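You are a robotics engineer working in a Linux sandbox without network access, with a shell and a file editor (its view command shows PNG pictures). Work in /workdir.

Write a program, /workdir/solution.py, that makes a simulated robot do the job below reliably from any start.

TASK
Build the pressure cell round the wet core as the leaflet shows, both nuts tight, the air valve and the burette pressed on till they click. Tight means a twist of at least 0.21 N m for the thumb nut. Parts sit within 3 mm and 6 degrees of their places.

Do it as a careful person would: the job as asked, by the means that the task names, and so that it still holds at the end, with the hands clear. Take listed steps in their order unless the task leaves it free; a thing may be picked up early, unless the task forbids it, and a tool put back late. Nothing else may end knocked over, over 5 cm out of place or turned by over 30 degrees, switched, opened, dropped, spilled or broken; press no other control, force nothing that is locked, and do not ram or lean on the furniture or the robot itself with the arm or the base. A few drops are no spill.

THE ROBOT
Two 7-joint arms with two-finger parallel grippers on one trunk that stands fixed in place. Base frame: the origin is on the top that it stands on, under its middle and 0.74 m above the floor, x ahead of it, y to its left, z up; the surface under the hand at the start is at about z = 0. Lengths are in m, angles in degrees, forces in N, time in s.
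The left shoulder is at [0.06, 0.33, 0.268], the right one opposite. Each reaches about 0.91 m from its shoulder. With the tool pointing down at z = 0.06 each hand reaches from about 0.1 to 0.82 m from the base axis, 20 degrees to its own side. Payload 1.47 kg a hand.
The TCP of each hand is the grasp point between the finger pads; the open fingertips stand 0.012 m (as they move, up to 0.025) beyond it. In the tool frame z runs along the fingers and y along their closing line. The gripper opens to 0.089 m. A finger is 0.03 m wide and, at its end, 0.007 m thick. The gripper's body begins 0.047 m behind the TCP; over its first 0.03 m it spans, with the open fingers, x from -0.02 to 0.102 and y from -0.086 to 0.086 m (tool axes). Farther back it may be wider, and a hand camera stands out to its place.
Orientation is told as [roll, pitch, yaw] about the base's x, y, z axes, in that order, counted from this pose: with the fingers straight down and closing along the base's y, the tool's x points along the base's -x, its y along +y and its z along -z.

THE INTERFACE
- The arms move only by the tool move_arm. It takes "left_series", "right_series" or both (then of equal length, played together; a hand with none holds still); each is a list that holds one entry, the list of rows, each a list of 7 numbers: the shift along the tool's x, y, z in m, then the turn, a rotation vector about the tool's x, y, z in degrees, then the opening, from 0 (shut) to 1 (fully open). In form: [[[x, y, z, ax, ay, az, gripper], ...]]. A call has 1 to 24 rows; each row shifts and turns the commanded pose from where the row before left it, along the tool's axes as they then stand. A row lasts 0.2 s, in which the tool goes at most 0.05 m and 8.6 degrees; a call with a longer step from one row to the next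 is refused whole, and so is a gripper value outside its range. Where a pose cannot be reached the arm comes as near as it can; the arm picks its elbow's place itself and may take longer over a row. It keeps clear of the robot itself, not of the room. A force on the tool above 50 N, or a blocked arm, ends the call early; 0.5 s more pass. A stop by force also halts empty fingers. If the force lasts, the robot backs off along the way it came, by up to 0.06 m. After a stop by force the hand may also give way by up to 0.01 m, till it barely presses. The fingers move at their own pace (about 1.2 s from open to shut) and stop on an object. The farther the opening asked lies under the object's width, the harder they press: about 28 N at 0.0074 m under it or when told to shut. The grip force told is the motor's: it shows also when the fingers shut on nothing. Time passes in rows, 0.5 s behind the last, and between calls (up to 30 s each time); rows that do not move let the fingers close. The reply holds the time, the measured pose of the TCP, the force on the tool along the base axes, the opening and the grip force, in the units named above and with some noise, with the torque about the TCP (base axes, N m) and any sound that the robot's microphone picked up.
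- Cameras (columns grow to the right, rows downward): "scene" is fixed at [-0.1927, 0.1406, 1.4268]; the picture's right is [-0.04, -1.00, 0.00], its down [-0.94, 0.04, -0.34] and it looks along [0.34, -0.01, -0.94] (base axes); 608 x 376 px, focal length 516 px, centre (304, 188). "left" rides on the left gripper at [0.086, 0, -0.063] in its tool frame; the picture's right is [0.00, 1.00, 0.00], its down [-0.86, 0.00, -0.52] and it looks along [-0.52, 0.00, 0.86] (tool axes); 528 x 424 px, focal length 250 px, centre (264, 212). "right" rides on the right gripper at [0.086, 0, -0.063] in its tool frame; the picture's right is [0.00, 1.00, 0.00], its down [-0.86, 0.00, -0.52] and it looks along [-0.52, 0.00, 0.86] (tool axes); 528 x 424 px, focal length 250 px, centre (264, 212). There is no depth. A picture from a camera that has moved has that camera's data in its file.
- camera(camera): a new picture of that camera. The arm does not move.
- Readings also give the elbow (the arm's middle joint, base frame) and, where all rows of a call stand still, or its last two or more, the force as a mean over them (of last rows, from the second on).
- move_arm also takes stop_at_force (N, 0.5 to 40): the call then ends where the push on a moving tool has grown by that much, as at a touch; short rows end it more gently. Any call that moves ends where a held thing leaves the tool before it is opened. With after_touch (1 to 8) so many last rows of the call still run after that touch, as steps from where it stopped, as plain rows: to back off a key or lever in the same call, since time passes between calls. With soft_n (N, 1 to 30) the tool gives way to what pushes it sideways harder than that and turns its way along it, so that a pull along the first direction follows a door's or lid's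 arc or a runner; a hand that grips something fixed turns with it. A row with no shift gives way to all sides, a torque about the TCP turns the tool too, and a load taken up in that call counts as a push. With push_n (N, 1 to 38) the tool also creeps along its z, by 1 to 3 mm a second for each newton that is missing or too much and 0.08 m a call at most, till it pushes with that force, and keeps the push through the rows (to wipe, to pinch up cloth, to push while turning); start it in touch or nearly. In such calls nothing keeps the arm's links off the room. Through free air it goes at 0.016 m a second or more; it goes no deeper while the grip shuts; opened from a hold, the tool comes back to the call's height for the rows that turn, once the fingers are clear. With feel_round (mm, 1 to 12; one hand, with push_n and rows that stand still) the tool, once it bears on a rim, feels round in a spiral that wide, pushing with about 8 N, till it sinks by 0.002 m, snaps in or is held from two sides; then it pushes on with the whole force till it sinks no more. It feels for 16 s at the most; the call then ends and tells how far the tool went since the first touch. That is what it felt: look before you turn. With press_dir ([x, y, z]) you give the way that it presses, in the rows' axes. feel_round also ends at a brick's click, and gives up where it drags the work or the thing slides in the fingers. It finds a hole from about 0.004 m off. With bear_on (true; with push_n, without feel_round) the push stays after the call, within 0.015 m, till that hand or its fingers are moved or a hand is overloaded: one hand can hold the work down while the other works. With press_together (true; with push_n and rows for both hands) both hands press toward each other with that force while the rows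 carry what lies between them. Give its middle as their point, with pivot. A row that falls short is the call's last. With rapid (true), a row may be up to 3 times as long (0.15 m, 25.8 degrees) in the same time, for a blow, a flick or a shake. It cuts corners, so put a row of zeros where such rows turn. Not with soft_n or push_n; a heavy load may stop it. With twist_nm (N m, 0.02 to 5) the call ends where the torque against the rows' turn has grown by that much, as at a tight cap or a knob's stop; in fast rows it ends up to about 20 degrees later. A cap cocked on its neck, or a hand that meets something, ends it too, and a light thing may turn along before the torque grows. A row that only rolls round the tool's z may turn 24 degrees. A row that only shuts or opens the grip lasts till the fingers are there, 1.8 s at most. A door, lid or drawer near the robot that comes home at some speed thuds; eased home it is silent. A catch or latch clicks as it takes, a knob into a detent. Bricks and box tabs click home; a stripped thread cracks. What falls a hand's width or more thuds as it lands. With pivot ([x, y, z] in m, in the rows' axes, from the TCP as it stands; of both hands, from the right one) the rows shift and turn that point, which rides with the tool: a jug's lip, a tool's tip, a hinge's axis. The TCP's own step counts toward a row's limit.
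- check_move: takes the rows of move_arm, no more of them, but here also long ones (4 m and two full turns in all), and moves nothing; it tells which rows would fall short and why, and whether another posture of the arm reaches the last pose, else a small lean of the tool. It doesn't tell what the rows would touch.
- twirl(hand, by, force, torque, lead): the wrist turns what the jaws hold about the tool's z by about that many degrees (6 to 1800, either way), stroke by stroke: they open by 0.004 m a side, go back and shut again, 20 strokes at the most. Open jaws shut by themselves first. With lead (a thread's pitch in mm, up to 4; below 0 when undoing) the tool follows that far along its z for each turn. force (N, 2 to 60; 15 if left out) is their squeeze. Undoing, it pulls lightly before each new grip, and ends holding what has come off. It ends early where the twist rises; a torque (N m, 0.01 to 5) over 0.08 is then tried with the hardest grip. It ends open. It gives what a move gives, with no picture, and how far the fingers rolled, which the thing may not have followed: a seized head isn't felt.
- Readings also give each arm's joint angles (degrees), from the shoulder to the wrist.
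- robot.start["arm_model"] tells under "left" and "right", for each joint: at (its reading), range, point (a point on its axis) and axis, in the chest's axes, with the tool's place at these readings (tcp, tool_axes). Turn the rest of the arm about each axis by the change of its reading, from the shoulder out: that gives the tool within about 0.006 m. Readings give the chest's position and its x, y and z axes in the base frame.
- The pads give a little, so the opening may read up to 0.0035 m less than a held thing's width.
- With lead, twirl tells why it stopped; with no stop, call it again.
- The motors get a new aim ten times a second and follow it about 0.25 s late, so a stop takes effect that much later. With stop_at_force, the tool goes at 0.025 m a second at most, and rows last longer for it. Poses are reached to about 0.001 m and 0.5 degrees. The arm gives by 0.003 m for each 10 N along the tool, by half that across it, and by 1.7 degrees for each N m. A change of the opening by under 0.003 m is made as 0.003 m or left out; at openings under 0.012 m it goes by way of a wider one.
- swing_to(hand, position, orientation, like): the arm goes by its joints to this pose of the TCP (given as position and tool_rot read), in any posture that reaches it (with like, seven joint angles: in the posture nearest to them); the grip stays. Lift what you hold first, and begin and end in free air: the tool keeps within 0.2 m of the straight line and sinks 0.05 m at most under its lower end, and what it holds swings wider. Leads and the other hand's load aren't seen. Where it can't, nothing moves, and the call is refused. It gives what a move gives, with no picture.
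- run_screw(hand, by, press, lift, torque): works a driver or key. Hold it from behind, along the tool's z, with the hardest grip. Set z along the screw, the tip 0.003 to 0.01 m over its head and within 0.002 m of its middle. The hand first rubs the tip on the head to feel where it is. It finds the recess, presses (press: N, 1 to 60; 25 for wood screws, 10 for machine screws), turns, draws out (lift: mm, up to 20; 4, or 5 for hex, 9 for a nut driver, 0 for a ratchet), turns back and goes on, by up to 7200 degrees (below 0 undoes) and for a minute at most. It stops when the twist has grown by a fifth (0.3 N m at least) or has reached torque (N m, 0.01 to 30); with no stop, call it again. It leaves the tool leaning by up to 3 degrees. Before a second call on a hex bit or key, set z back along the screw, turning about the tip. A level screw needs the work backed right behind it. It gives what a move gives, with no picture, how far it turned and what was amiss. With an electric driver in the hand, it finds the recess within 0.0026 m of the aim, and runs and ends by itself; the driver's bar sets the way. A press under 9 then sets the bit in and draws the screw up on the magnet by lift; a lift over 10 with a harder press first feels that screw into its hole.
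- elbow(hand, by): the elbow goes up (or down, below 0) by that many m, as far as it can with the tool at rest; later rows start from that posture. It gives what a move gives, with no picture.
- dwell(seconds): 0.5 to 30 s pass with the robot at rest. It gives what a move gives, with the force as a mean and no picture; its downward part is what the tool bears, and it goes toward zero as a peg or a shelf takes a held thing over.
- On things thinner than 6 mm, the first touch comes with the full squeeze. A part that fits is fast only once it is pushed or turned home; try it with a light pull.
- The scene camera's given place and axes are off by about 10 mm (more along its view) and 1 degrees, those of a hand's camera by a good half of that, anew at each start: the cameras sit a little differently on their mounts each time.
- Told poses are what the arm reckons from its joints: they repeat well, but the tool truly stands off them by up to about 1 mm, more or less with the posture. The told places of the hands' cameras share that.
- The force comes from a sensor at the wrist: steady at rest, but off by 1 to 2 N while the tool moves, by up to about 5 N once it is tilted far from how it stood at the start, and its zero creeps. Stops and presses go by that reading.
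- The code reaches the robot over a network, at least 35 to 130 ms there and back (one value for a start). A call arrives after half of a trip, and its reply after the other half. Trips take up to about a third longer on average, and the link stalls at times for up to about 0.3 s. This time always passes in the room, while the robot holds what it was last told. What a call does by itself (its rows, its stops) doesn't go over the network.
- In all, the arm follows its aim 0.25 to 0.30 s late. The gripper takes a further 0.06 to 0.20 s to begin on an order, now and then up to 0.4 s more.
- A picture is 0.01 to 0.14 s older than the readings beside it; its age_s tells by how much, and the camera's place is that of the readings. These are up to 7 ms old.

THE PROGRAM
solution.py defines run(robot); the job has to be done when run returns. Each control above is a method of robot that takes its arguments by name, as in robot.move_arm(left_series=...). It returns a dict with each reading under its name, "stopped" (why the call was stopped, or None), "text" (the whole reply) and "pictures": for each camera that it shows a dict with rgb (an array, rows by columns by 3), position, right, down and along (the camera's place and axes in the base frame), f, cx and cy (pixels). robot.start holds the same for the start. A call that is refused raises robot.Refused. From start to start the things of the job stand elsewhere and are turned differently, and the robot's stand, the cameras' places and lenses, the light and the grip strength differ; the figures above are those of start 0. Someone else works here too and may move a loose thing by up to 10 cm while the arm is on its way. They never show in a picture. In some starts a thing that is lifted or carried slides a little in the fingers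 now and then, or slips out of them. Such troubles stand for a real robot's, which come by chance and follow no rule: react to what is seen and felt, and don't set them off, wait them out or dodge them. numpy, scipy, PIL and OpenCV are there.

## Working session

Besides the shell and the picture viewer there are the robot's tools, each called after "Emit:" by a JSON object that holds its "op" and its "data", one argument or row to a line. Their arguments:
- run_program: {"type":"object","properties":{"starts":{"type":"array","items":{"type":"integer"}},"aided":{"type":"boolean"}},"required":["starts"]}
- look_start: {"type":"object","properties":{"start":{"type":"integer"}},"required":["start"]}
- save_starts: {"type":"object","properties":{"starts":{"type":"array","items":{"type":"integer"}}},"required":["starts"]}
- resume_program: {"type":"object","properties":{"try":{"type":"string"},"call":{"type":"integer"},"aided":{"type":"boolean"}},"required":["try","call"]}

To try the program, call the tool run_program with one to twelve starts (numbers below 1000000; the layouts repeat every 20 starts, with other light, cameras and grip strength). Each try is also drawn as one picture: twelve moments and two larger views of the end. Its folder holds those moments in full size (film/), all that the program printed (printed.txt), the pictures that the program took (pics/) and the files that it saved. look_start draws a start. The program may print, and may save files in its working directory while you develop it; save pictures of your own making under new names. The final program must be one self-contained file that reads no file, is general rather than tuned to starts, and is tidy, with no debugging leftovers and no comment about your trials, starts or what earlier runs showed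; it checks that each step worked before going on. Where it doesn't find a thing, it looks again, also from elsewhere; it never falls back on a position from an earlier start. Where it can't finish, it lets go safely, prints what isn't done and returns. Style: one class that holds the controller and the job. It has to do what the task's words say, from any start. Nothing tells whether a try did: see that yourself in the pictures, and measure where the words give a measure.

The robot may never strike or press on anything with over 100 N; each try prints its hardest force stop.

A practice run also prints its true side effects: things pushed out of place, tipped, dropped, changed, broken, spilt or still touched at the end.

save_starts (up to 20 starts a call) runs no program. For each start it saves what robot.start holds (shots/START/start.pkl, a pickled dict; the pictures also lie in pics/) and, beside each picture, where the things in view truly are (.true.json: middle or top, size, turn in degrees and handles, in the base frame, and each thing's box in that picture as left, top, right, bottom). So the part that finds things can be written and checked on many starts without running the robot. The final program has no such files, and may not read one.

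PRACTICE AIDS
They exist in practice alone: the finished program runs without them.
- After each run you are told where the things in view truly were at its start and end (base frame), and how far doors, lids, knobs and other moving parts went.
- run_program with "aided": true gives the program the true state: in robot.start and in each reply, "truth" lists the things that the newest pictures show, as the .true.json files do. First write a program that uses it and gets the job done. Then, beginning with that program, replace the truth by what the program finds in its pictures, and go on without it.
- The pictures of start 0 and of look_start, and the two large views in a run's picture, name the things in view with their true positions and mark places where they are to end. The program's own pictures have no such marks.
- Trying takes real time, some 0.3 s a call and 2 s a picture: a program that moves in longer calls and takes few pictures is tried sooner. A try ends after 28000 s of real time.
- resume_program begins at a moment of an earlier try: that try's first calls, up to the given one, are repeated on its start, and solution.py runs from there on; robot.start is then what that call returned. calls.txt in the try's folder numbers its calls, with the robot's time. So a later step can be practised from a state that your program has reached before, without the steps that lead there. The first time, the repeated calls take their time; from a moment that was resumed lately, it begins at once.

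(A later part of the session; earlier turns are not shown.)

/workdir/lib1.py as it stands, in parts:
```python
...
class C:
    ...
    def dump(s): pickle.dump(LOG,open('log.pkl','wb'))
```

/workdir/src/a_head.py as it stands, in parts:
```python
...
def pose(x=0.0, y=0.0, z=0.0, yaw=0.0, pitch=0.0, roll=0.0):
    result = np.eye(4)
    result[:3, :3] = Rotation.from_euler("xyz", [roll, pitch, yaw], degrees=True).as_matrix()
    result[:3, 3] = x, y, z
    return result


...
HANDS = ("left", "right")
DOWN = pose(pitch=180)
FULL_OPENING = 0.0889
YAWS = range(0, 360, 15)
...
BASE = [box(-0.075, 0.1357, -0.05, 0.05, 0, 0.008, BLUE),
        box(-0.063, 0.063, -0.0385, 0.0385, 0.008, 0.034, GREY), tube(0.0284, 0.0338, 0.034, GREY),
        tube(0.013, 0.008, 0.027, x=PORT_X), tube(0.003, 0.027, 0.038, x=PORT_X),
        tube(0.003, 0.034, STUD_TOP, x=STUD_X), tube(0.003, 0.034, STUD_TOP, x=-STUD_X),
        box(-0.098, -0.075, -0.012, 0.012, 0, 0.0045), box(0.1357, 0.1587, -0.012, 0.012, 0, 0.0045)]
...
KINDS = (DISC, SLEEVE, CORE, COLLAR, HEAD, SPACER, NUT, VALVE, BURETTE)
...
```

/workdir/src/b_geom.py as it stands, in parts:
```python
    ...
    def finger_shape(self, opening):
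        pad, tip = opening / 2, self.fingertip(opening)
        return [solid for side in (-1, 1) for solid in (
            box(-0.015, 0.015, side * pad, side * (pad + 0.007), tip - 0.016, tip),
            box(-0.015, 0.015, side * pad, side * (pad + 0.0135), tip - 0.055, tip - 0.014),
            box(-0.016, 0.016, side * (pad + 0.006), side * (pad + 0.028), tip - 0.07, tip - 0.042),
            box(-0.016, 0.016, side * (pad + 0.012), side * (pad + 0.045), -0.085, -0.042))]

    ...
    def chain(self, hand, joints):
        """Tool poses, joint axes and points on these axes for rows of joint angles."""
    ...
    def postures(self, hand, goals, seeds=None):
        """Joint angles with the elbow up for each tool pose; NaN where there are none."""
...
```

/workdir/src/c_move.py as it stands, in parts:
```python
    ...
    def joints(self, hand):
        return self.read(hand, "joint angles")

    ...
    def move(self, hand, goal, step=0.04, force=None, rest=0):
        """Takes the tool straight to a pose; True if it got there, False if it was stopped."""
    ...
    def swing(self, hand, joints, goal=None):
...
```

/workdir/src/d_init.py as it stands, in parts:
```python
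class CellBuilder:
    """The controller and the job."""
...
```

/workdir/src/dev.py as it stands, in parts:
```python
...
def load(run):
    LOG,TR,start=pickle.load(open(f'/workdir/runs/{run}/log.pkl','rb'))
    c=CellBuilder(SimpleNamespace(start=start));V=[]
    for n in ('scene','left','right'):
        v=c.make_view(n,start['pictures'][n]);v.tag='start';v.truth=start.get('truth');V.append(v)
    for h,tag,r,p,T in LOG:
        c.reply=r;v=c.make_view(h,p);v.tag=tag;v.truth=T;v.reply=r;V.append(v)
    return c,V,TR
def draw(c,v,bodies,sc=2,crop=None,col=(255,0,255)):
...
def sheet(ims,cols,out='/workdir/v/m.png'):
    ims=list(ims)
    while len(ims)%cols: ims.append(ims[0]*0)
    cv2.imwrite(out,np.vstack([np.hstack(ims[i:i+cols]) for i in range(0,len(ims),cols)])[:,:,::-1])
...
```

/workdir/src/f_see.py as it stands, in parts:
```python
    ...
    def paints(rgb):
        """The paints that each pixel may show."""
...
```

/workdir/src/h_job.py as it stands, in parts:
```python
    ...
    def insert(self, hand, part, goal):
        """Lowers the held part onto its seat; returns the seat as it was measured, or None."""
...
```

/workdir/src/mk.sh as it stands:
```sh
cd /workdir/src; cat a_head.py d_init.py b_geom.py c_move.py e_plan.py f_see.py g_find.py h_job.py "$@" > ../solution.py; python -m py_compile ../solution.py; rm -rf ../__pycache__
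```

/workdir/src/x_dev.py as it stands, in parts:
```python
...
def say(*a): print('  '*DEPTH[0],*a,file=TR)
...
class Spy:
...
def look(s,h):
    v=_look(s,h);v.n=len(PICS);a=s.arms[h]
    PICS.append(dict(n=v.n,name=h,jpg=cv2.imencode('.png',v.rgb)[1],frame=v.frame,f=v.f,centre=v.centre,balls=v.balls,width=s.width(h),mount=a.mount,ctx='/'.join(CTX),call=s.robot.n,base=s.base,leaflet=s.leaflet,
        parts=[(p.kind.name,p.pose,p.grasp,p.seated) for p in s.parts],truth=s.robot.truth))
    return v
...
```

```bash
cd /workdir; cut -c1-200 runs/018_start60/trace.txt | awk '/REFUSED/{n++; if(n>6) next} {print}' | head -150; grep -c REFUSED runs/018_start6*/trace.txt; awk '{print $4}' runs/018_start60/calls.txt | sort | uniq -c
```

```text
 > learn_room () t=0 #0
   REFUSED swing_to {'hand': 'left', 'position': [0.1, 0.33, 0.49], 'orientation': [0.0, -0.01, -19.61], 'like': [0.0, -62.0, 0.0, 110.0, 0.0, 132.0, 160.4]} it found no way there; nothing moved
   REFUSED swing_to {'hand': 'left', 'position': [0.1, 0.33, 0.49], 'orientation': [0.0, -0.01, -19.61], 'like': [0.0, -62.0, 0.0, 110.0, 0.0, 132.0, 160.4]} it found no way there; nothing moved
   REFUSED swing_to {'hand': 'left', 'position': [0.1, 0.33, 0.49], 'orientation': [0.0, -0.01, -50.01], 'like': [0.0, -62.0, 0.0, 110.0, 0.0, 132.0, 130.0]} it found no way there; nothing moved
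   REFUSED swing_to {'hand': 'left', 'position': [0.1, 0.33, 0.49], 'orientation': [0.0, -0.01, -50.01], 'like': [0.0, -62.0, 0.0, 110.0, 0.0, 132.0, 130.0]} it found no way there; nothing moved
   REFUSED swing_to {'hand': 'left', 'position': [0.1, 0.33, 0.49], 'orientation': [0.0, -0.01, -50.01], 'like': [0.0, -62.0, 0.0, 110.0, 0.0, 132.0, 130.0]} it found no way there; nothing moved
   REFUSED swing_to {'hand': 'left', 'position': [0.1, 0.34, 0.49], 'orientation': [0.0, -0.01, -4.61], 'like': [-15.0, -62.0, 0.0, 110.0, 0.0, 132.0, 160.4]} it found no way there; nothing moved
   FAILED park (left)
   FAILED park (right)
   FAILED park (left)
   FAILED park (right)
   FAILED park (right)
   FAILED park (left)
   FAILED park (right)
   FAILED park (left)
   FAILED park (right)
   FAILED park (right)
   search [] 7 (0.3066,P[ 0.4565 -0.0615  0.    ]/62)
   search [] 7 (0.5813,P[0.4133 0.1786 0.    ]/0)
   FAILED park (right)
   FAILED park (right)
   FAILED park (right)
   FAILED park (left)
   FAILED park (right)
   FAILED park (left)
   FAILED park (right)
   FAILED park (left)
   FAILED park (left)
   FAILED park (right)
   FAILED park (left)
   FAILED park (right)
   FAILED park (left)
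   FAILED park (right)
   base fit [0.7  2.44 0.  ] -0.08 share 0.78
 > install (porous disc,P[0.   0.   0.03]/0) t=171 #333
   > find_parts (left,(porous disc)) t=171 #333
     search ['cell head'] 15 (0.5826,P[0.4703 0.0871 0.    ]/0)
     search ['wet core'] 15 (0.5864,P[0.5657 0.237  0.    ]/0)
     search ['porous disc'] 15 (0.652,P[0.2216 0.1338 0.    ]/0)
     search ['seal collar'] 15 (0.4784,P[0.7284 0.2057 0.    ]/0)
     search ['seal sleeve'] 15 (0.504,P[0.3601 0.4578 0.    ]/0)
     search ['air valve'] 15 (0.5763,P[0.2977 0.2652 0.011 ]/90)
     search ['burette'] 15 (0.3182,P[ 0.3207 -0.136   0.    ]/0)
     search ['thumb nut'] 15 (0.7116,P[0.2026 0.0219 0.    ]/0)
     search ['thumb nut'] 15 (0.5424,P[ 0.2437 -0.0431  0.    ]/0)
     search ['spacer'] 15 (0.571,P[0.1073 0.219  0.    ]/0)
     search ['spacer'] 15 (0.485,P[ 0.1591 -0.0783  0.    ]/0)
     FAILED park (right)
     FAILED park (right)
     FAILED travel (left,[61 20  0 93 -1 61  0],P[ 0.3492 -0.19    0.2257]/6)
     FAILED park (right)
     FAILED park (right)
     FAILED travel (left,[60 20  0 93 -3 62 20],P[ 0.366  -0.1769  0.2257]/6)
     FAILED park (right)
     FAILED park (right)
     FAILED travel (left,[ 63  19   0  94   1  61 -19],P[ 0.3291 -0.1965  0.2257]/6)
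     FAILED look_at (left,arr,0.33,119.2,25)
     search ['burette'] 16 (0.3239,P[ 0.3205 -0.1355  0.    ]/0)
     FAILED park (right)
     FAILED park (right)
     search ['burette'] 17 (0.3049,P[ 0.3195 -0.1338  0.    ]/0)
     FAILED park (right)
     FAILED park (left)
     search ['burette'] 18 (0.4178,P[ 0.3191 -0.1337  0.    ]/0)
   plan (porous disc,P[0.414  0.1811 0.03  ]/0,set()) = (right,(105,0,0),[ 71   6   0 115   0  59 146])
   > pick (right,porous disc,(105,0,0),[ 71   6   0 115   0  59 146]) t=263 #480
     > approach (right,porous disc,(105,0,0),[ 71   6   0 115   0  59 146]) t=263 #480
       FAILED park (left)
       FAILED park (right)
       measure (porous disc,(view16)) P[0.2244 0.1344 0.    ]/0 0.9167
       measure (porous disc,(view16,view17)) P[ 0.2242  0.1349 -0.0001]/0 0.9086
       #516 move_arm {'stop_at_force': 8} [0.2241, 0.1343, 0.0279] [0.1, 0.2, 105.2] w 0.0669 F [0.0, 0.2, 0.3] M [-0.03, 0.02, 0.01] {}
       lose (porous disc,P[ 0.2242  0.1349 -0.0001]/0) = None
     < approach False
   < pick False
   > find_parts (right,(porous disc)) t=290 #518
     search ['porous disc'] 1 (0.4585,P[0.2418 0.2122 0.    ]/0)
   plan (porous disc,P[0.414  0.1811 0.03  ]/0,set()) = (right,(180,0,0),[72 21  0 95  0 65 71])
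   > pick (right,porous disc,(180,0,0),[72 21  0 95  0 65 71]) t=290 #518
     > approach (right,porous disc,(180,0,0),[72 21  0 95  0 65 71]) t=290 #518
       FAILED park (left)
       FAILED park (right)
       measure (porous disc,(view19)) P[0.243  0.2086 0.    ]/0 0.863
       measure (porous disc,(view19,view20)) P[ 0.2426  0.2081 -0.0002]/0 0.9096
       #549 move_arm {'stop_at_force': 8} [0.2429, 0.2089, 0.0277] [0.1, -0.1, 179.8] w 0.0669 F [-0.3, 0.2, 0.3] M [-0.03, -0.03, 0.02] {}
       measure (porous disc,(view20,view21)) P[0.2424 0.208  0.0006]/0 0.7106
       #551 move_arm {'stop_at_force': 8} [0.2426, 0.2089, 0.0288] [0.1, -0.1, 179.8] w 0.0669 F [-0.4, 0.3, 0.2] M [-0.04, -0.05, 0.01] {}
     < approach True
     measure (porous disc,(view22)) P[0.2417 0.2091 0.0006]/0 0.7436
   < pick True
   > deliver (right,porous disc,P[0.414  0.1811 0.03  ]/0) t=317 #554
     > insert (right,porous disc,P[0.414  0.1811 0.03  ]/0) t=328 #564
       load view23 shift [0.09 0.   0.  ] turn [-0.  0. -0.]
       load view24 shift [ 0.13  0.01 -0.  ] turn [-0. -0.  0.]
       base fit [-0.26 -0.21  0.45] 0.13 share 0.80
       settle (right,P[0.4144 0.1808 0.0657]/0) = P[ 0.      0.0002 -0.    ]/0
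       #569 move_arm {'stop_at_force': 4} [0.4145, 0.1808, 0.0589] [0.1, -0.1, 179.8] w 0.0524 F [0.0, 0.2, 0.4] M [-0.05, 0.03, 0.01] {'stopped': 'stopped in row 6 (right hand): the force on t'}
       proud 0.2 side [0.09 0.01]
       proud 0.2 side [0.09 0.01]
     < insert P[0.4138 0.1809 0.0305]/0
     > release (right,P[0.4138 0.1809 0.0305]/0) t=334 #569
     match 0.83
     measure (porous disc,(view25)) P[0.4149 0.1816 0.0305]/0 0.9474
     sits (right,porous disc,P[0.4138 0.1809 0.0305]/0) = True
   < deliver True
 > install (seal sleeve,P[0.    0.    0.034]/0) t=337 #572
   > find_parts (left,(seal sleeve)) t=337 #572
   plan (seal sleeve,P[0.414  0.1811 0.034 ]/0,set()) = (left,(210,0,0),[-28 -27   0 147   0  60   2])
   > pick (left,seal sleeve,(210,0,0),[-28 -27   0 147   0  60   2]) t=337 #572
     > approach (left,seal sleeve,(210,0,0),[-28 -27   0 147   0  60   2]) t=337 #572
       measure (seal sleeve,(view26)) P[0.3604 0.4565 0.    ]/0 0.7381
       measure (seal sleeve,(view26,view27)) P[ 0.3601  0.4573 -0.0007]/0 0.7797
       #580 move_arm {'stop_at_force': 8} [0.3459, 0.4803, 0.0312] [0.0, 0.0, -150.1] w 0.0216 F [-0.2, 0.0, -0.2] M [-0.02, -0.03, 0.0] {}
       measure (seal sleeve,(view27,view28)) P[0.3599 0.458  0.0001]/0 0.7662
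       #582 move_arm {'stop_at_force': 8} [0.3461, 0.4811, 0.0324] [0.0, 0.1, -150.1] w 0.0216 F [-0.1, -0.3, 0.1] M [0.03, -0.03, 0.0] {}
     < approach True
     measure (seal sleeve,(view29)) P[0.3599 0.4581 0.0001]/0 0.3819
   < pick True
   > deliver (left,seal sleeve,P[0.414  0.1811 0.034 ]/0) t=354 #585
     > insert (left,seal sleeve,P[0.414  0.1811 0.034 ]/0) t=356 #587
       load view30 shift [-3.44 -0.35  2.71] turn [-0.  -2.4 -0. ]
       load view31 shift [-0.01 -0.06  0.  ] turn [-0.  0.  0.]
       base fit [-0.97  0.72 -0.17] 0.21 share 0.75
       settle (left,P[0.4075 0.2076 0.0784]/3) = P[0.0004 0.     0.0002]/0
       #594 move_arm {'stop_at_force': 4} [0.4079, 0.2078, 0.0744] [-0.2, 2.5, -164.7] w 0.0064 F [-0.3, -0.2, -0.4] M [0.01, -0.06, 0.0] {'stopped': 'stopped in row 5 (left hand): the force on th'}
       proud 5.5 side [0.33 0.24]
       proud 5.5 side [0.33 0.24]
       > feel_round (left,10) t=363 #594
         #595 move_arm {'push_n': 10, 'feel_round': 3} [0.4061, 0.2079, 0.0662] [0.6, 1.1, -166.1] w 0.0064 F [-0.3, -0.1, 1.0] M [0.03, 0.01, 0.01] {'stopped': 'stopped in row 2 (left hand): it sank 
       proud -2.3 side [-2.82 -0.46]
     < insert P[0.4131 0.1818 0.0338]/0
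     > release (left,P[0.4131 0.1818 0.0338]/0) t=367 #595
     match 0.33
     measure (seal sleeve,(view32)) P[0.4121 0.1816 0.0338]/0 0.5652
     sits (left,seal sleeve,P[0.4131 0.1818 0.0338]/0) = True
   < deliver True
 > install (wet core,P[0.    0.    0.041]/0) t=369 #598
   > find_parts (left,(wet core)) t=369 #598
   plan (wet core,P[0.414  0.1811 0.041 ]/0,set()) = (left,(180,0,0),[ 10   9   0 108   0  63  10])
   > pick (left,wet core,(180,0,0),[ 10   9   0 108   0  63  10]) t=369 #598
     > approach (left,wet core,(180,0,0),[ 10   9   0 108   0  63  10]) t=369 #598
       measure (wet core,(view33)) P[0.5644 0.2357 0.    ]/0 0.5929
       measure (wet core,(view33,view34)) P[ 0.5632  0.2366 -0.0007]/0 0.6877
       #605 move_arm {'stop_at_force': 8} [0.5633, 0.2366, 0.0448] [0.0, 0.0, 179.9] w 0.0675 F [0.1, 0.0, -0.3] M [-0.02, 0.0, 0.0] {}
       measure (wet core,(view34,view35)) P[0.5636 0.2371 0.0003]/0 0.638
       #607 move_arm {'stop_at_force': 8} [0.5635, 0.2378, 0.0456] [0.0, 0.0, 179.9] w 0.0675 F [-0.2, -0.1, -0.1] M [0.0, -0.03, -0.01] {}
     < approach True
     measure (wet core,(view36)) P[0.5636 0.2386 0.0003]/0 0.6204
   < pick True
   > deliver (left,wet core,P[0.414  0.1811 0.041 ]/0) t=383 #610
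runs/018_start60/trace.txt:305
runs/018_start63/trace.txt:84
     82 camera
     19 check_move
    121 move_arm
    241 swing_to
```

```bash
cd /workdir; cut -c1-200 runs/018_start60/trace.txt | grep -v "REFUSED\|> find_parts\|> pick\|> approach\|< \|> release\|> deliver\|FAILED" | sed -n '62,175p' | cut -c3-; grep REFUSED runs/018_start6*/trace.txt | sed 's/.*hand.: //' | awk '{print $1,$3,$4,$5,$11,$12,$13,$14,$15,$16}' | sort | uniq -c | sort -rn | head -20
```

```text
     proud -2.3 side [-2.82 -0.46]
   match 0.33
   measure (seal sleeve,(view32)) P[0.4121 0.1816 0.0338]/0 0.5652
   sits (left,seal sleeve,P[0.4131 0.1818 0.0338]/0) = True
 install (wet core,P[0.    0.    0.041]/0) t=369 #598
 plan (wet core,P[0.414  0.1811 0.041 ]/0,set()) = (left,(180,0,0),[ 10   9   0 108   0  63  10])
     measure (wet core,(view33)) P[0.5644 0.2357 0.    ]/0 0.5929
     measure (wet core,(view33,view34)) P[ 0.5632  0.2366 -0.0007]/0 0.6877
     #605 move_arm {'stop_at_force': 8} [0.5633, 0.2366, 0.0448] [0.0, 0.0, 179.9] w 0.0675 F [0.1, 0.0, -0.3] M [-0.02, 0.0, 0.0] {}
     measure (wet core,(view34,view35)) P[0.5636 0.2371 0.0003]/0 0.638
     #607 move_arm {'stop_at_force': 8} [0.5635, 0.2378, 0.0456] [0.0, 0.0, 179.9] w 0.0675 F [-0.2, -0.1, -0.1] M [0.0, -0.03, -0.01] {}
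   measure (wet core,(view36)) P[0.5636 0.2386 0.0003]/0 0.6204
   > insert (left,wet core,P[0.414  0.1811 0.041 ]/0) t=392 #613
     load view37 shift [-0.24 -0.4   0.  ] turn [ 0.  0. -0.]
     load view38 shift [ 0.03 -0.11  0.  ] turn [ 0.  0. -0.]
     base fit [-1.85  0.35 -0.54] 0.10 share 0.74
     settle (left,P[0.4137 0.1799 0.0966]/0) = P[0.0003 0.0001 0.0002]/0
     #619 move_arm {'stop_at_force': 4} [0.4139, 0.1797, 0.0949] [-0.1, 0.1, -135.0] w 0.0532 F [-0.4, 0.6, -0.6] M [-0.05, -0.01, 0.01] {'stopped': 'stopped in row 4 (left hand): the force on th'}
     proud 8.8 side [ 0.15 -0.08]
     proud 8.8 side [ 0.15 -0.08]
     > feel_round (left,10) t=397 #619
       #620 move_arm {'push_n': 10, 'feel_round': 3} [0.4131, 0.1816, 0.087] [-0.4, 0.4, -134.6] w 0.0532 F [-0.4, -0.2, -1.7] M [0.0, 0.0, 0.0] {'stopped': 'stopped in row 2 (left hand): it sank an
     proud 0.9 side [-0.66  2.15]
   match 0.79
   measure (wet core,(view39)) P[0.4132 0.1823 0.0405]/0 0.9565
   sits (left,wet core,P[0.4122 0.1814 0.0405]/0) = True
 install (seal collar,P[0.     0.     0.0825]/0) t=405 #623
 plan (seal collar,P[0.414  0.1811 0.0825]/0,set()) = (left,(255,0,0),[10 40  0 64  0 76 85])
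     measure (seal collar,(view40)) P[0.7264 0.2048 0.    ]/0 0.8137
     measure (seal collar,(view40,view41)) P[ 0.7254  0.2043 -0.0017]/0 0.7735
     #630 move_arm {'stop_at_force': 8} [0.7018, 0.2098, 0.033] [0.0, -0.2, -105.0] w 0.0277 F [-0.2, -0.1, -0.3] M [0.0, -0.04, 0.0] {}
     measure (seal collar,(view41,view42)) P[ 0.7252  0.2045 -0.0007]/0 0.759
     #632 move_arm {'stop_at_force': 8} [0.7017, 0.2099, 0.0342] [0.1, -0.2, -105.0] w 0.0277 F [0.0, -0.2, -0.1] M [0.01, -0.02, -0.01] {}
   measure (seal collar,(view43)) P[ 0.7225  0.2046 -0.0007]/0 0.7737
   > insert (left,seal collar,P[0.414  0.1811 0.0825]/0) t=423 #637
     load view44 shift [ 0.21 -0.12 -0.  ] turn [-0. -0.  0.]
     load view45 shift [-0.18  0.01 -0.  ] turn [-0.  0.  0.]
     base fit [-0.16  0.1  -0.25] 0.15 share 0.73
     settle (left,P[0.4134 0.2025 0.1286]/0) = P[-0.0006  0.0005 -0.0008]/0
     #644 move_arm {'stop_at_force': 4} [0.4131, 0.2026, 0.1254] [0.2, -0.1, 179.9] w 0.0123 F [-0.7, 0.0, 1.0] M [0.01, -0.05, 0.0] {'stopped': 'stopped in row 4 (left hand): the force on th'}
     proud 8.3 side [-0.35  0.04]
     proud 8.3 side [-0.35  0.04]
     > feel_round (left,10) t=430 #644
       #645 move_arm {'push_n': 10, 'feel_round': 3} [0.4113, 0.2019, 0.1175] [0.0, 0.0, -179.6] w 0.0123 F [-0.4, 0.2, 1.1] M [0.02, -0.07, 0.0] {'stopped': 'stopped in row 2 (left hand): it sank a
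     proud 0.3 side [-1.9  -0.53]
   match 0.83
   measure (seal collar,(view46)) P[0.4121 0.1798 0.0823]/0 0.7437
   sits (left,seal collar,P[0.4139 0.1812 0.0823]/0) = True
 install (cell head,P[0.    0.    0.096]/0) t=442 #648
 plan (cell head,P[0.414  0.1811 0.096 ]/0,set()) = (left,(150,0,0),[ 31   2   0 117   0  60   1])
     measure (cell head,(view47)) P[0.4689 0.0877 0.    ]/0 0.7316
     measure (cell head,(view47,view48)) P[ 0.4691  0.0884 -0.001 ]/0 0.715
     #655 move_arm {'stop_at_force': 8} [0.4691, 0.0886, 0.0372] [0.1, -0.1, 150.1] w 0.0417 F [-0.2, -0.1, 0.0] M [-0.01, -0.05, 0.0] {}
     measure (cell head,(view48,view49)) P[ 0.4694  0.0889 -0.0004]/0 0.6789
     #657 move_arm {'stop_at_force': 8} [0.4704, 0.0897, 0.0386] [0.1, 0.0, 150.1] w 0.0417 F [-0.4, 0.0, -0.2] M [-0.01, -0.07, -0.01] {}
   measure (cell head,(view50)) P[ 0.4703  0.0915 -0.0004]/0 0.6954
   > insert (left,cell head,P[0.414  0.1811 0.096 ]/0) t=458 #662
     load view51 shift [-0.03  0.08 -0.  ] turn [ 0.   0.  -0.1]
     load view52 shift [ 0.19  0.03 -0.  ] turn [-0.   0.   0.1]
     base fit [-0.1  -0.45  0.1 ] 0.05 share 0.92
     settle (left,P[0.4122 0.1803 0.1693]/0) = P[0.0001 0.0001 0.0002]/0
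     #669 move_arm {'stop_at_force': 4} [0.4126, 0.1806, 0.1345] [0.1, 0.0, 103.1] w 0.0277 F [-0.5, 0.1, 0.3] M [-0.04, -0.02, 0.01] {'stopped': 'stopped in row 19 (left hand): the force on t'}
     proud -0.8 side [0.39 0.33]
     proud -0.8 side [0.39 0.33]
   match 0.85
   measure (cell head,(view53)) P[0.414  0.1802 0.0961]/0 0.6867
   sits (left,cell head,P[0.414  0.1806 0.0961]/0) = True
 install (spacer,P[0.0475 0.     0.108 ]/0) t=470 #672
 plan (spacer,P[0.3806 0.1474 0.108 ]/0,set()) = (left,(345,40,0),[  36  -39    0  157   14   99 -161])
     measure (spacer,(view54)) P[0.1083 0.2188 0.    ]/0 0.925
     measure (spacer,(view54,view55)) P[0.1083 0.2186 0.0001]/0 0.8911
     #679 move_arm {'stop_at_force': 8} [0.1136, 0.2179, 0.0311] [0.1, 40.0, -14.9] w 0.0336 F [-0.4, 0.1, -0.7] M [-0.02, 0.02, -0.02] {}
     measure (spacer,(view55,view56)) P[0.1082 0.2184 0.0003]/0 0.8082
     #681 move_arm {'stop_at_force': 8} [0.1134, 0.218, 0.0311] [0.1, 40.0, -14.9] w 0.0336 F [-0.4, 0.0, -0.7] M [0.0, 0.01, -0.04] {}
   measure (spacer,(view57)) P[0.1081 0.2175 0.0003]/0 0.6418
   > insert (left,spacer,P[0.3806 0.1474 0.108 ]/0) t=485 #686
     load view58 shift [-1.65 -0.18  0.77] turn [-0.  -2.6  0. ]
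     load view59 shift [-0.06 -0.02 -0.  ] turn [0. 0. 0.]
     base fit [ 0.05 -0.13 -0.05] -0.20 share 0.94
     settle (left,P[0.382  0.1532 0.1622]/43) = P[ 0.0005  0.0003 -0.0002]/0
     #693 move_arm {'stop_at_force': 4} [0.3822, 0.1531, 0.1387] [-0.2, 42.5, 60.1] w 0.0199 F [-0.6, -0.2, 1.2] M [0.04, -0.09, 0.04] {'stopped': 'stopped in row 14 (left hand): the force on t'}
     proud -1.5 side [ 0.36 -0.07]
     proud -1.5 side [ 0.36 -0.07]
   match 0.72
   measure (spacer,(view60)) P[0.38   0.1473 0.1079]/0 0.9412
   sits (left,spacer,P[0.3805 0.1474 0.1079]/0) = True
 install (spacer,P[-0.0475  0.      0.108 ]/0) t=496 #696
 plan (spacer,P[0.4475 0.2148 0.108 ]/0,set()) = (left,(0,0,0),[  76   -7    0  130    0   57 -104])
     measure (spacer,(view61)) P[ 0.1581 -0.078   0.    ]/0 0.8
     measure (spacer,(view61,view62)) P[ 0.1579 -0.0782 -0.0001]/0 0.8585
     #703 move_arm {'stop_at_force': 8} [0.1582, -0.0776, 0.027] [0.1, 0.0, 0.1] w 0.0339 F [-0.4, 0.1, -0.1] M [-0.03, -0.07, -0.01] {}
     measure (spacer,(view62,view63)) P[ 0.1578 -0.0786  0.0006]/0 0.8165
     #705 move_arm {'stop_at_force': 8} [0.158, -0.0779, 0.0279] [0.0, 0.0, 0.1] w 0.0339 F [-0.1, -0.2, -0.3] M [0.02, -0.02, -0.01] {}
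   measure (spacer,(view64)) P[ 0.1578 -0.0799  0.0006]/0 0.7273
   > insert (left,spacer,P[0.4475 0.2148 0.108 ]/0) t=512 #710
     load view65 shift [-0.01 -0.08  0.  ] turn [ 0. -0.  0.]
     load view66 shift [ 0.08 -0.09  0.  ] turn [ 0. -0.  0.]
     base fit [-0.83 -1.58 -0.91] 0.08 share 0.91
     settle (left,P[0.4449 0.2146 0.1564]/0) = P[-0.0006  0.0005  0.0004]/0
     #717 move_arm {'stop_at_force': 4} [0.4459, 0.2146, 0.1356] [0.1, 0.0, 60.3] w 0.0199 F [0.0, -1.3, 1.4] M [0.0, -0.04, 0.0] {'stopped': 'stopped in row 13 (left hand): the force on t'}
     proud 1.2 side [0.94 0.03]
     proud 1.2 side [0.94 0.03]
   match 0.83
   measure (spacer,(view67)) P[0.4464 0.2134 0.1071]/0 0.7805
   sits (left,spacer,P[0.4467 0.2132 0.1071]/0) = True
 install (thumb nut,P[0.0475 0.     0.124 ]/0) t=524 #720
 plan (thumb nut,P[0.3806 0.1474 0.124 ]/0,set()) = (left,(330,0,0),[  65  -24    0  145    0   59 -145])
     measure (thumb nut,(view68)) P[0.2008 0.0238 0.    ]/0 0.9123
     measure (thumb nut,(view68,view69)) P[ 0.2007  0.0233 -0.0003]/0 0.8286
     #727 move_arm {'stop_at_force': 8} [0.2007, 0.024, 0.0282] [0.2, 0.1, -29.8] w 0.0409 F [-0.2, -0.1, -0.2] M [-0.01, -0.03, 0.0] {}
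     measure (thumb nut,(view69,view70)) P[ 0.2012  0.0223 -0.0005]/0 0.7908
     #729 move_arm {'stop_at_force': 8} [0.2018, 0.0228, 0.0283] [0.2, 0.0, -29.8] w 0.0409 F [-0.3, -0.5, -0.3] M [0.06, -0.06, -0.01] {}
   measure (thumb nut,(view71)) P[ 0.2006  0.0213 -0.0005]/0 0.8721
   > insert (left,thumb nut,P[0.3806 0.1474 0.124 ]/0) t=540 #734
    154 'right', [0.1, -0.33, 0.49], [0.0, -62.0, 0.0, 110.0, 0.0, 132.0,
    105 'left', [0.1, 0.33, 0.49], [0.0, -62.0, 0.0, 110.0, 0.0, 132.0,
     68 'right', [0.1, -0.34, 0.49], [-15.0, -62.0, 0.0, 110.0, 0.0, 132.0,
     51 'left', [0.1, 0.34, 0.49], [-15.0, -62.0, 0.0, 110.0, 0.0, 132.0,
      9 'left', [0.1, 0.35, 0.49], [-30.0, -62.0, 0.0, 110.0, 0.0, 132.0,
      2 'left', [0.1, 0.33, 0.57], [-0.01, -48.26, 0.0, 86.71, 0.0, 141.55,
```

```bash
cd /workdir/src; cat >> dev.py <<'E'
K={k.name:k for k in KINDS}
def loadp(run):
    import glob
    d=glob.glob(f'/workdir/runs/*{run}*')[-1] if not os.path.isdir(f'/workdir/runs/{run}') else f'/workdir/runs/{run}'
    P=pickle.load(open(d+'/pics.pkl','rb'));s=int(d.split('start')[-1])%20
    c=CellBuilder(SimpleNamespace(start=pickle.load(open(f'/workdir/shots/{s}/start.pkl','rb'))));V=[]
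    for p in P:
        v=SimpleNamespace(**p);v.rgb=cv2.imdecode(p['jpg'],1);v.fingers=[(v.frame,c.finger_shape(min(v.width,FULL_OPENING)))];V.append(v)
    return c,V
def setto(c,v,state=None,paints=True):
    st=state or v
    c.arms[v.name].mount=v.mount if st.name!=v.name else st.mount;c.base=st.base;c.leaflet=st.leaflet
    if paints and not hasattr(v,'paints'): v.paints=c.paints(v.rgb)
    for p,(n,P,g,se) in zip(c.parts,st.parts): p.pose,p.grasp,p.seated=P,g,se
def overlay(c,V,i,sc=2,crop=None,after=True):
    v=V[i];setto(c,v,V[min(i+after,len(V)-1)],False);B=[]
    for p,(n,P,g,se) in zip(c.parts,v.parts):
        if p.grasp is not None: B.insert(0,(v.frame@p.grasp,p.shape))
        elif g is not None: B.insert(0,(v.frame@g,p.shape))
        elif p.pose is not None: B.append((p.pose,p.shape))
    if c.base is not None: B.append((c.base,BASE))
    im=draw(c,v,B,sc) if B else cv2.resize(v.rgb,None,fx=sc,fy=sc)
    if crop: im=np.ascontiguousarray(im[int(crop[1]*sc):int(crop[3]*sc),int(crop[0]*sc):int(crop[2]*sc)])
    cv2.putText(im,f'{i} {v.name[0]} {v.ctx.split("/")[-1]}',(3,14),0,0.5,(255,255,0),1);return im
E
cat > ov.py <<'E'
from dev import *
# ov.py run views cols scale [crop x0,y0,x1,y1 | c] [raw]
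c,V=loadp(sys.argv[1]);I=[]
for t in sys.argv[2].split(','):
    a=t.split('-');I+=range(int(a[0]),min(int(a[-1])+1,len(V)))
crop=None if len(sys.argv)<6 or sys.argv[5]=='n' else (144,110,384,330) if sys.argv[5]=='c' else eval(sys.argv[5])
if len(sys.argv)>6:
    import dev;dev.draw=lambda c,v,B,sc:cv2.resize(v.rgb,None,fx=sc,fy=sc,interpolation=cv2.INTER_CUBIC)
sheet([overlay(c,V,i,float(sys.argv[4]),crop) for i in I],int(sys.argv[3]))
E
python ov.py 018_start60 0-11 4 0.8; cp ../v/m.png ../v/m1.png;  python ov.py 018_start60 18,21,22,24,28-32 3 2.2 c
```

```text
(no output)
```

View /workdir/v/m1.png

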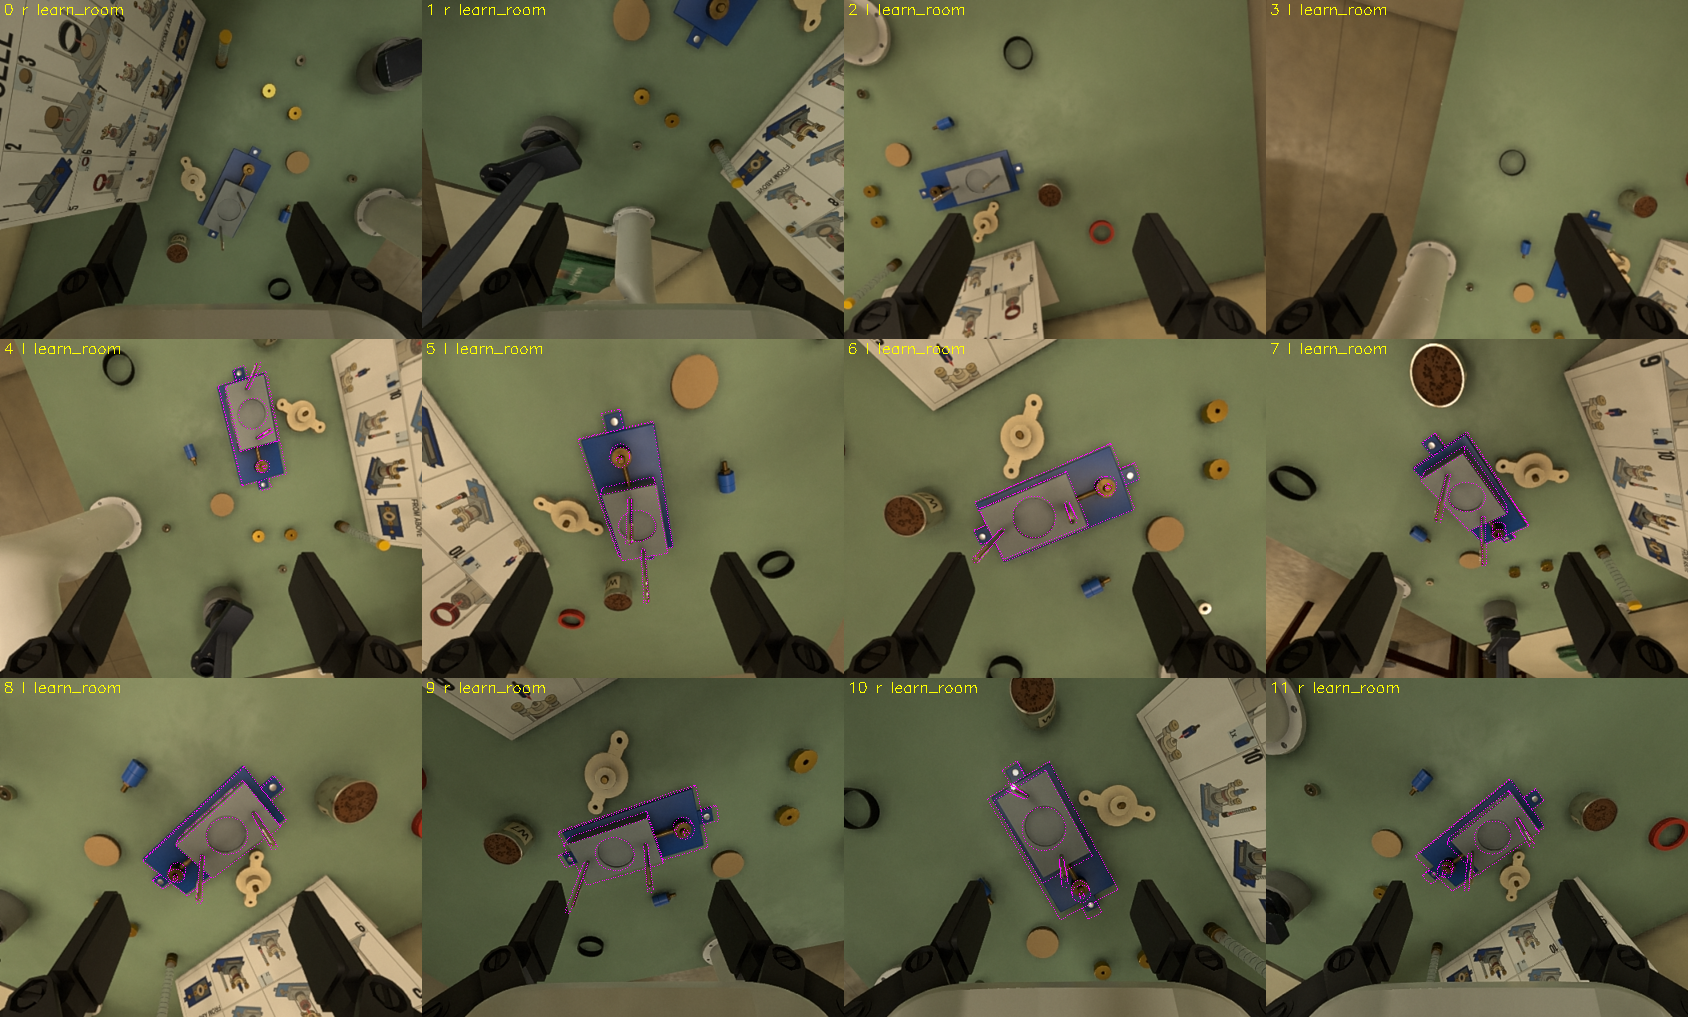

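View /workdir/v/m.png

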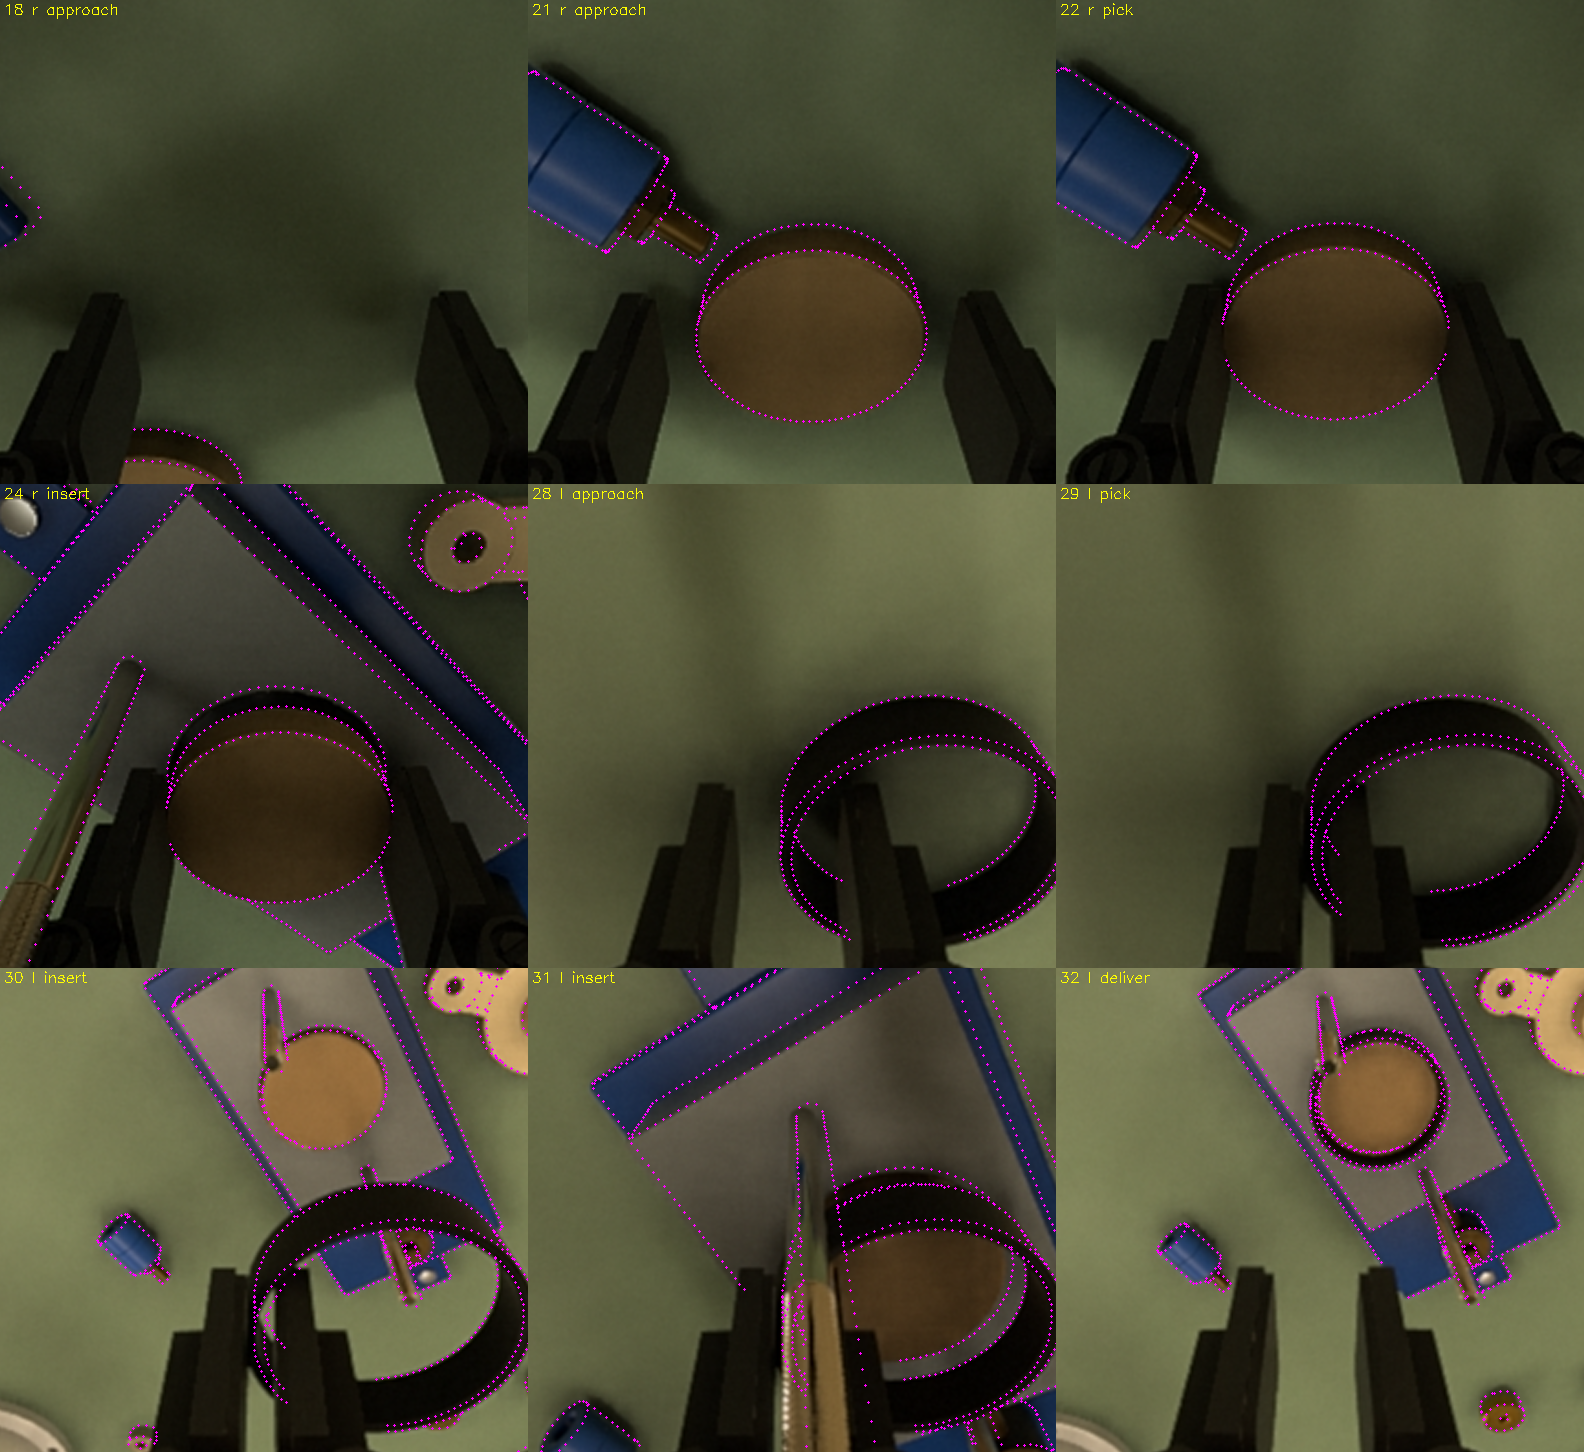

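```bash
cd /workdir/src; cat ../runs/018_start60/pics/*left.json | head -c 700; cat > x_exp.py <<'E'
def run(robot):
    robot=Spy(robot);c=CellBuilder(robot)
    for h in HANDS:
        for q in ([0,-45,0,120,0,105,0],[0,-50,0,115,0,115,0],[0,-55,0,120,0,115,0],[0,-60,0,125,0,115,0],[0,-55,0,110,0,125,0],[0,-60,0,135,0,105,0],[0,-60,0,135,0,105,130],[0,-60,0,135,0,105,-130],[0,-45,0,120,0,105,0],[0,-50,0,100,0,100,0],[0,-60,0,100,0,90,0],[0,-60,0,110,0,110,0],[0,-70,0,120,0,110,0],[0,-45,0,120,0,105,0],[-45,-45,0,120,0,105,0],[0,-55,0,125,0,110,0]):
            q=np.array(q,float);T=c.chain(h,q[None])[0][0];ok=c.swing(h,q)
            print(h,q.astype(int),T[:3,3].round(2),ok,c.joints(h).round().astype(int) if ok else '')
    mid=np.array([0.392,0.16])
    for h in HANDS:
        for z,dx in ((0.3,0.05),(0.3,-0.05),(0.18,0)):
            goals=[pose(mid[0]+dx,mid[1]-dx,z,y)@DOWN for y in YAWS];Q=c.postures(h,goals)
            for j7 in ((-135,-45,45,135) if not dx else (-90,90)):
                i=np.nanargmin(abs(Q[:,6]-j7));c.swing(h,Q[i],goals[i]);c.look(h);c.move(h,goals[i],rest=2);c.look(h);say(h,c.joints(h))
        c.swing(h,np.array([0,-45,0,120,0,105,0.]))
    pickle.dump(PICS,open('pics.pkl','wb'))
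E
sh mk.sh x_dev.py x_exp.py
```

```text
{"position": [0.3543, 0.4245, 0.4051], "right": [-0.0004, 1.0, -0.0025], "down": [0.8571, 0.0017, 0.5152], "along": [0.5152, -0.002, -0.8571], "f": 249.6, "cx": 264.0, "cy": 212.0, "age_s": 0.025}{"position": [0.5014, 0.3647, 0.4593], "right": [0.8655, 0.5009, -0.0026], "down": [0.4905, -0.8464, 0.2074], "along": [0.1017, -0.1808, -0.9782], "f": 249.6, "cx": 264.0, "cy": 212.0, "age_s": 0.039}{"position": [0.3284, 0.5661, 0.4591], "right": [0.8667, -0.4989, 0.0024], "down": [-0.4884, -0.8474, 0.2084], "along": [-0.1019, -0.1818, -0.978], "f": 249.6, "cx": 264.0, "cy": 212.0, "age_s": 0.026}{"position": [0.2851, 0.2, 0.4593], "right": [0.4989, -0.8666, -0.0024], "down": [-0.8471, -0.4881, 0.2
```

Emit:
{"op": "run_program", "data": {
  "starts": [60]
}}

```text
start 60: the program ran to its end; ended at 148 s after 98 calls; force stops 0; side effects: none; picture: runs/019_start60/film.png
truly, at the start (base frame, m): porous disc middle [0.224, 0.134, 0.006], turned 146.0 degrees; seal sleeve middle [0.362, 0.457, 0.008], turned -158.0 degrees; wet core middle [0.564, 0.235, 0.025], turned -22.0 degrees; seal collar middle [0.727, 0.204, 0.007], turned 145.0 degrees; cell head middle [0.469, 0.087, 0.018], turned 92.0 degrees; spacer middle [0.159, -0.078, 0.005], turned 176.0 degrees; spacer middle [0.109, 0.219, 0.005], turned -148.0 degrees; air valve middle [0.285, 0.247, 0.011], turned -129.0 degrees; burette middle [0.319, -0.134, 0.064], turned 134.0 degrees; thumb nut middle [0.202, 0.023, 0.008], turned -122.0 degrees; thumb nut middle [0.243, -0.042, 0.008], turned -68.0 degrees; leaflet middle [0.532, -0.123, 0.133], turned -130.0 degrees
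truly, at the end (base frame, m): porous disc middle [0.224, 0.134, 0.006], turned 146.0 degrees; seal sleeve middle [0.362, 0.457, 0.008], turned -158.0 degrees; wet core middle [0.564, 0.235, 0.025], turned -22.0 degrees; seal collar middle [0.727, 0.204, 0.007], turned 145.0 degrees; cell head middle [0.469, 0.087, 0.018], turned 92.0 degrees; spacer middle [0.159, -0.078, 0.005], turned 176.0 degrees; spacer middle [0.109, 0.219, 0.005], turned -148.0 degrees; air valve middle [0.285, 0.247, 0.011], turned -129.0 degrees; burette middle [0.319, -0.134, 0.064], turned 134.0 degrees; thumb nut middle [0.202, 0.023, 0.008], turned -122.0 degrees; thumb nut middle [0.243, -0.042, 0.008], turned -68.0 degrees
5   0] [0.16 0.33 0.49] True [  0 -55   0 110   0 125   0]
left [  0 -60   0 135   0 105   0] [0.22 0.33 0.38] True [  0 -60   0 135   0 105   0]
left [  0 -60   0 135   0 105 130] [0.22 0.33 0.38] True [  2 -60  -1 135  -1 105 131]
left [   0  -60    0  135    0  105 -130] [0.22 0.33 0.38] True [   2  -60   -1  135    0  105 -128]
left [  0 -45   0 120   0 105   0] [0.28 0.33 0.43] True [  0 -45   0 120   0 105   0]
left [  0 -50   0 100   0 100   0] [0.27 0.33 0.6 ] True [  0 -50   0 100   0 100   0]
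left [  0 -60   0 100   0  90   0] [0.23 0.33 0.67] True [  0 -60   0 100   0  90   0]
left [  0 -60   0 110   0 110   0] [0.2  0.33 0.53] True [  0 -60   0 110   0 110   0]
left [  0 -70   0 120   0 110   0] [0.17 0.33 0.49] True [  0 -70   0 120   0 110   0]
left [  0 -45   0 120   0 105   0] [0.28 0.33 0.43] True [  0 -45   0 120   0 105   0]
left [-45 -45   0 120   0 105   0] [0.21 0.48 0.43] True [-43 -45  -1 120  -1 105   1]
left [  0 -55   0 125   0 110   0] [0.22 0.33 0.42] True [  0 -55   0 125   0 110   0]
right [  0 -45   0 120   0 105   0] [ 0.28 -0.33  0.43] True [  0 -45   0 120   0 105   0]
right [  0 -50   0 115   0 115   0] [ 0.22 -0.33  0.46] True [  0 -50   0 115   0 115   0]
right [  0 -55   0 120   0 115   0] [ 0.2  -0.33  0.45] True [  0 -55   0 120   0 115   0]
right [  0 -60   0 125   0 115   0] [ 0.19 -0.33  0.43] True [  0 -60   0 125   0 115   0]
right [  0 -55   0 110   0 125   0] [ 0.16 -0.33  0.49] True [  0 -55   0 110   0 125   0]
right [  0 -60   0 135   0 105   0] [ 0.22 -0.33  0.38] True [  0 -60   0 135   0 105   0]
right [  0 -60   0 135   0 105 130] [ 0.22 -0.33  0.38] True [  2 -60  -1 135  -1 105 132]
right [   0  -60    0  135    0  105 -130] [ 0.22 -0.33  0.38] True [   1  -60   -1  135    0  105 -129]
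right [  0 -45   0 120   0 105   0] [ 0.28 -0.33  0.43] True [  0 -45   0 120   0 105   0]
right [  0 -50   0 100   0 100   0] [ 0.27 -0.33  0.6 ] True [  0 -50   0 100   0 100   0]
right [  0 -60   0 100   0  90   0] [ 0.23 -0.33  0.67] True [  0 -60   0 100   0  90   0]
right [  0 -60   0 110   0 110   0] [ 0.2  -0.33  0.53] True [  0 -60   0 110   0 110   0]
right [  0 -70   0 120   0 110   0] [ 0.17 -0.33  0.49] True [  0 -70   0 120   0 110   0]
right [  0 -45   0 120   0 105   0] [ 0.28 -0.33  0.43] True [  0 -45   0 120   0 105   0]
right [-45 -45   0 120   0 105   0] [ 0.21 -0.48  0.43] True [-44 -45  -1 120   0 105   1]
right [  0 -55   0 125   0 110   0] [ 0.22 -0.33  0.42] True [  0 -55   0 125   0 110   0]
```

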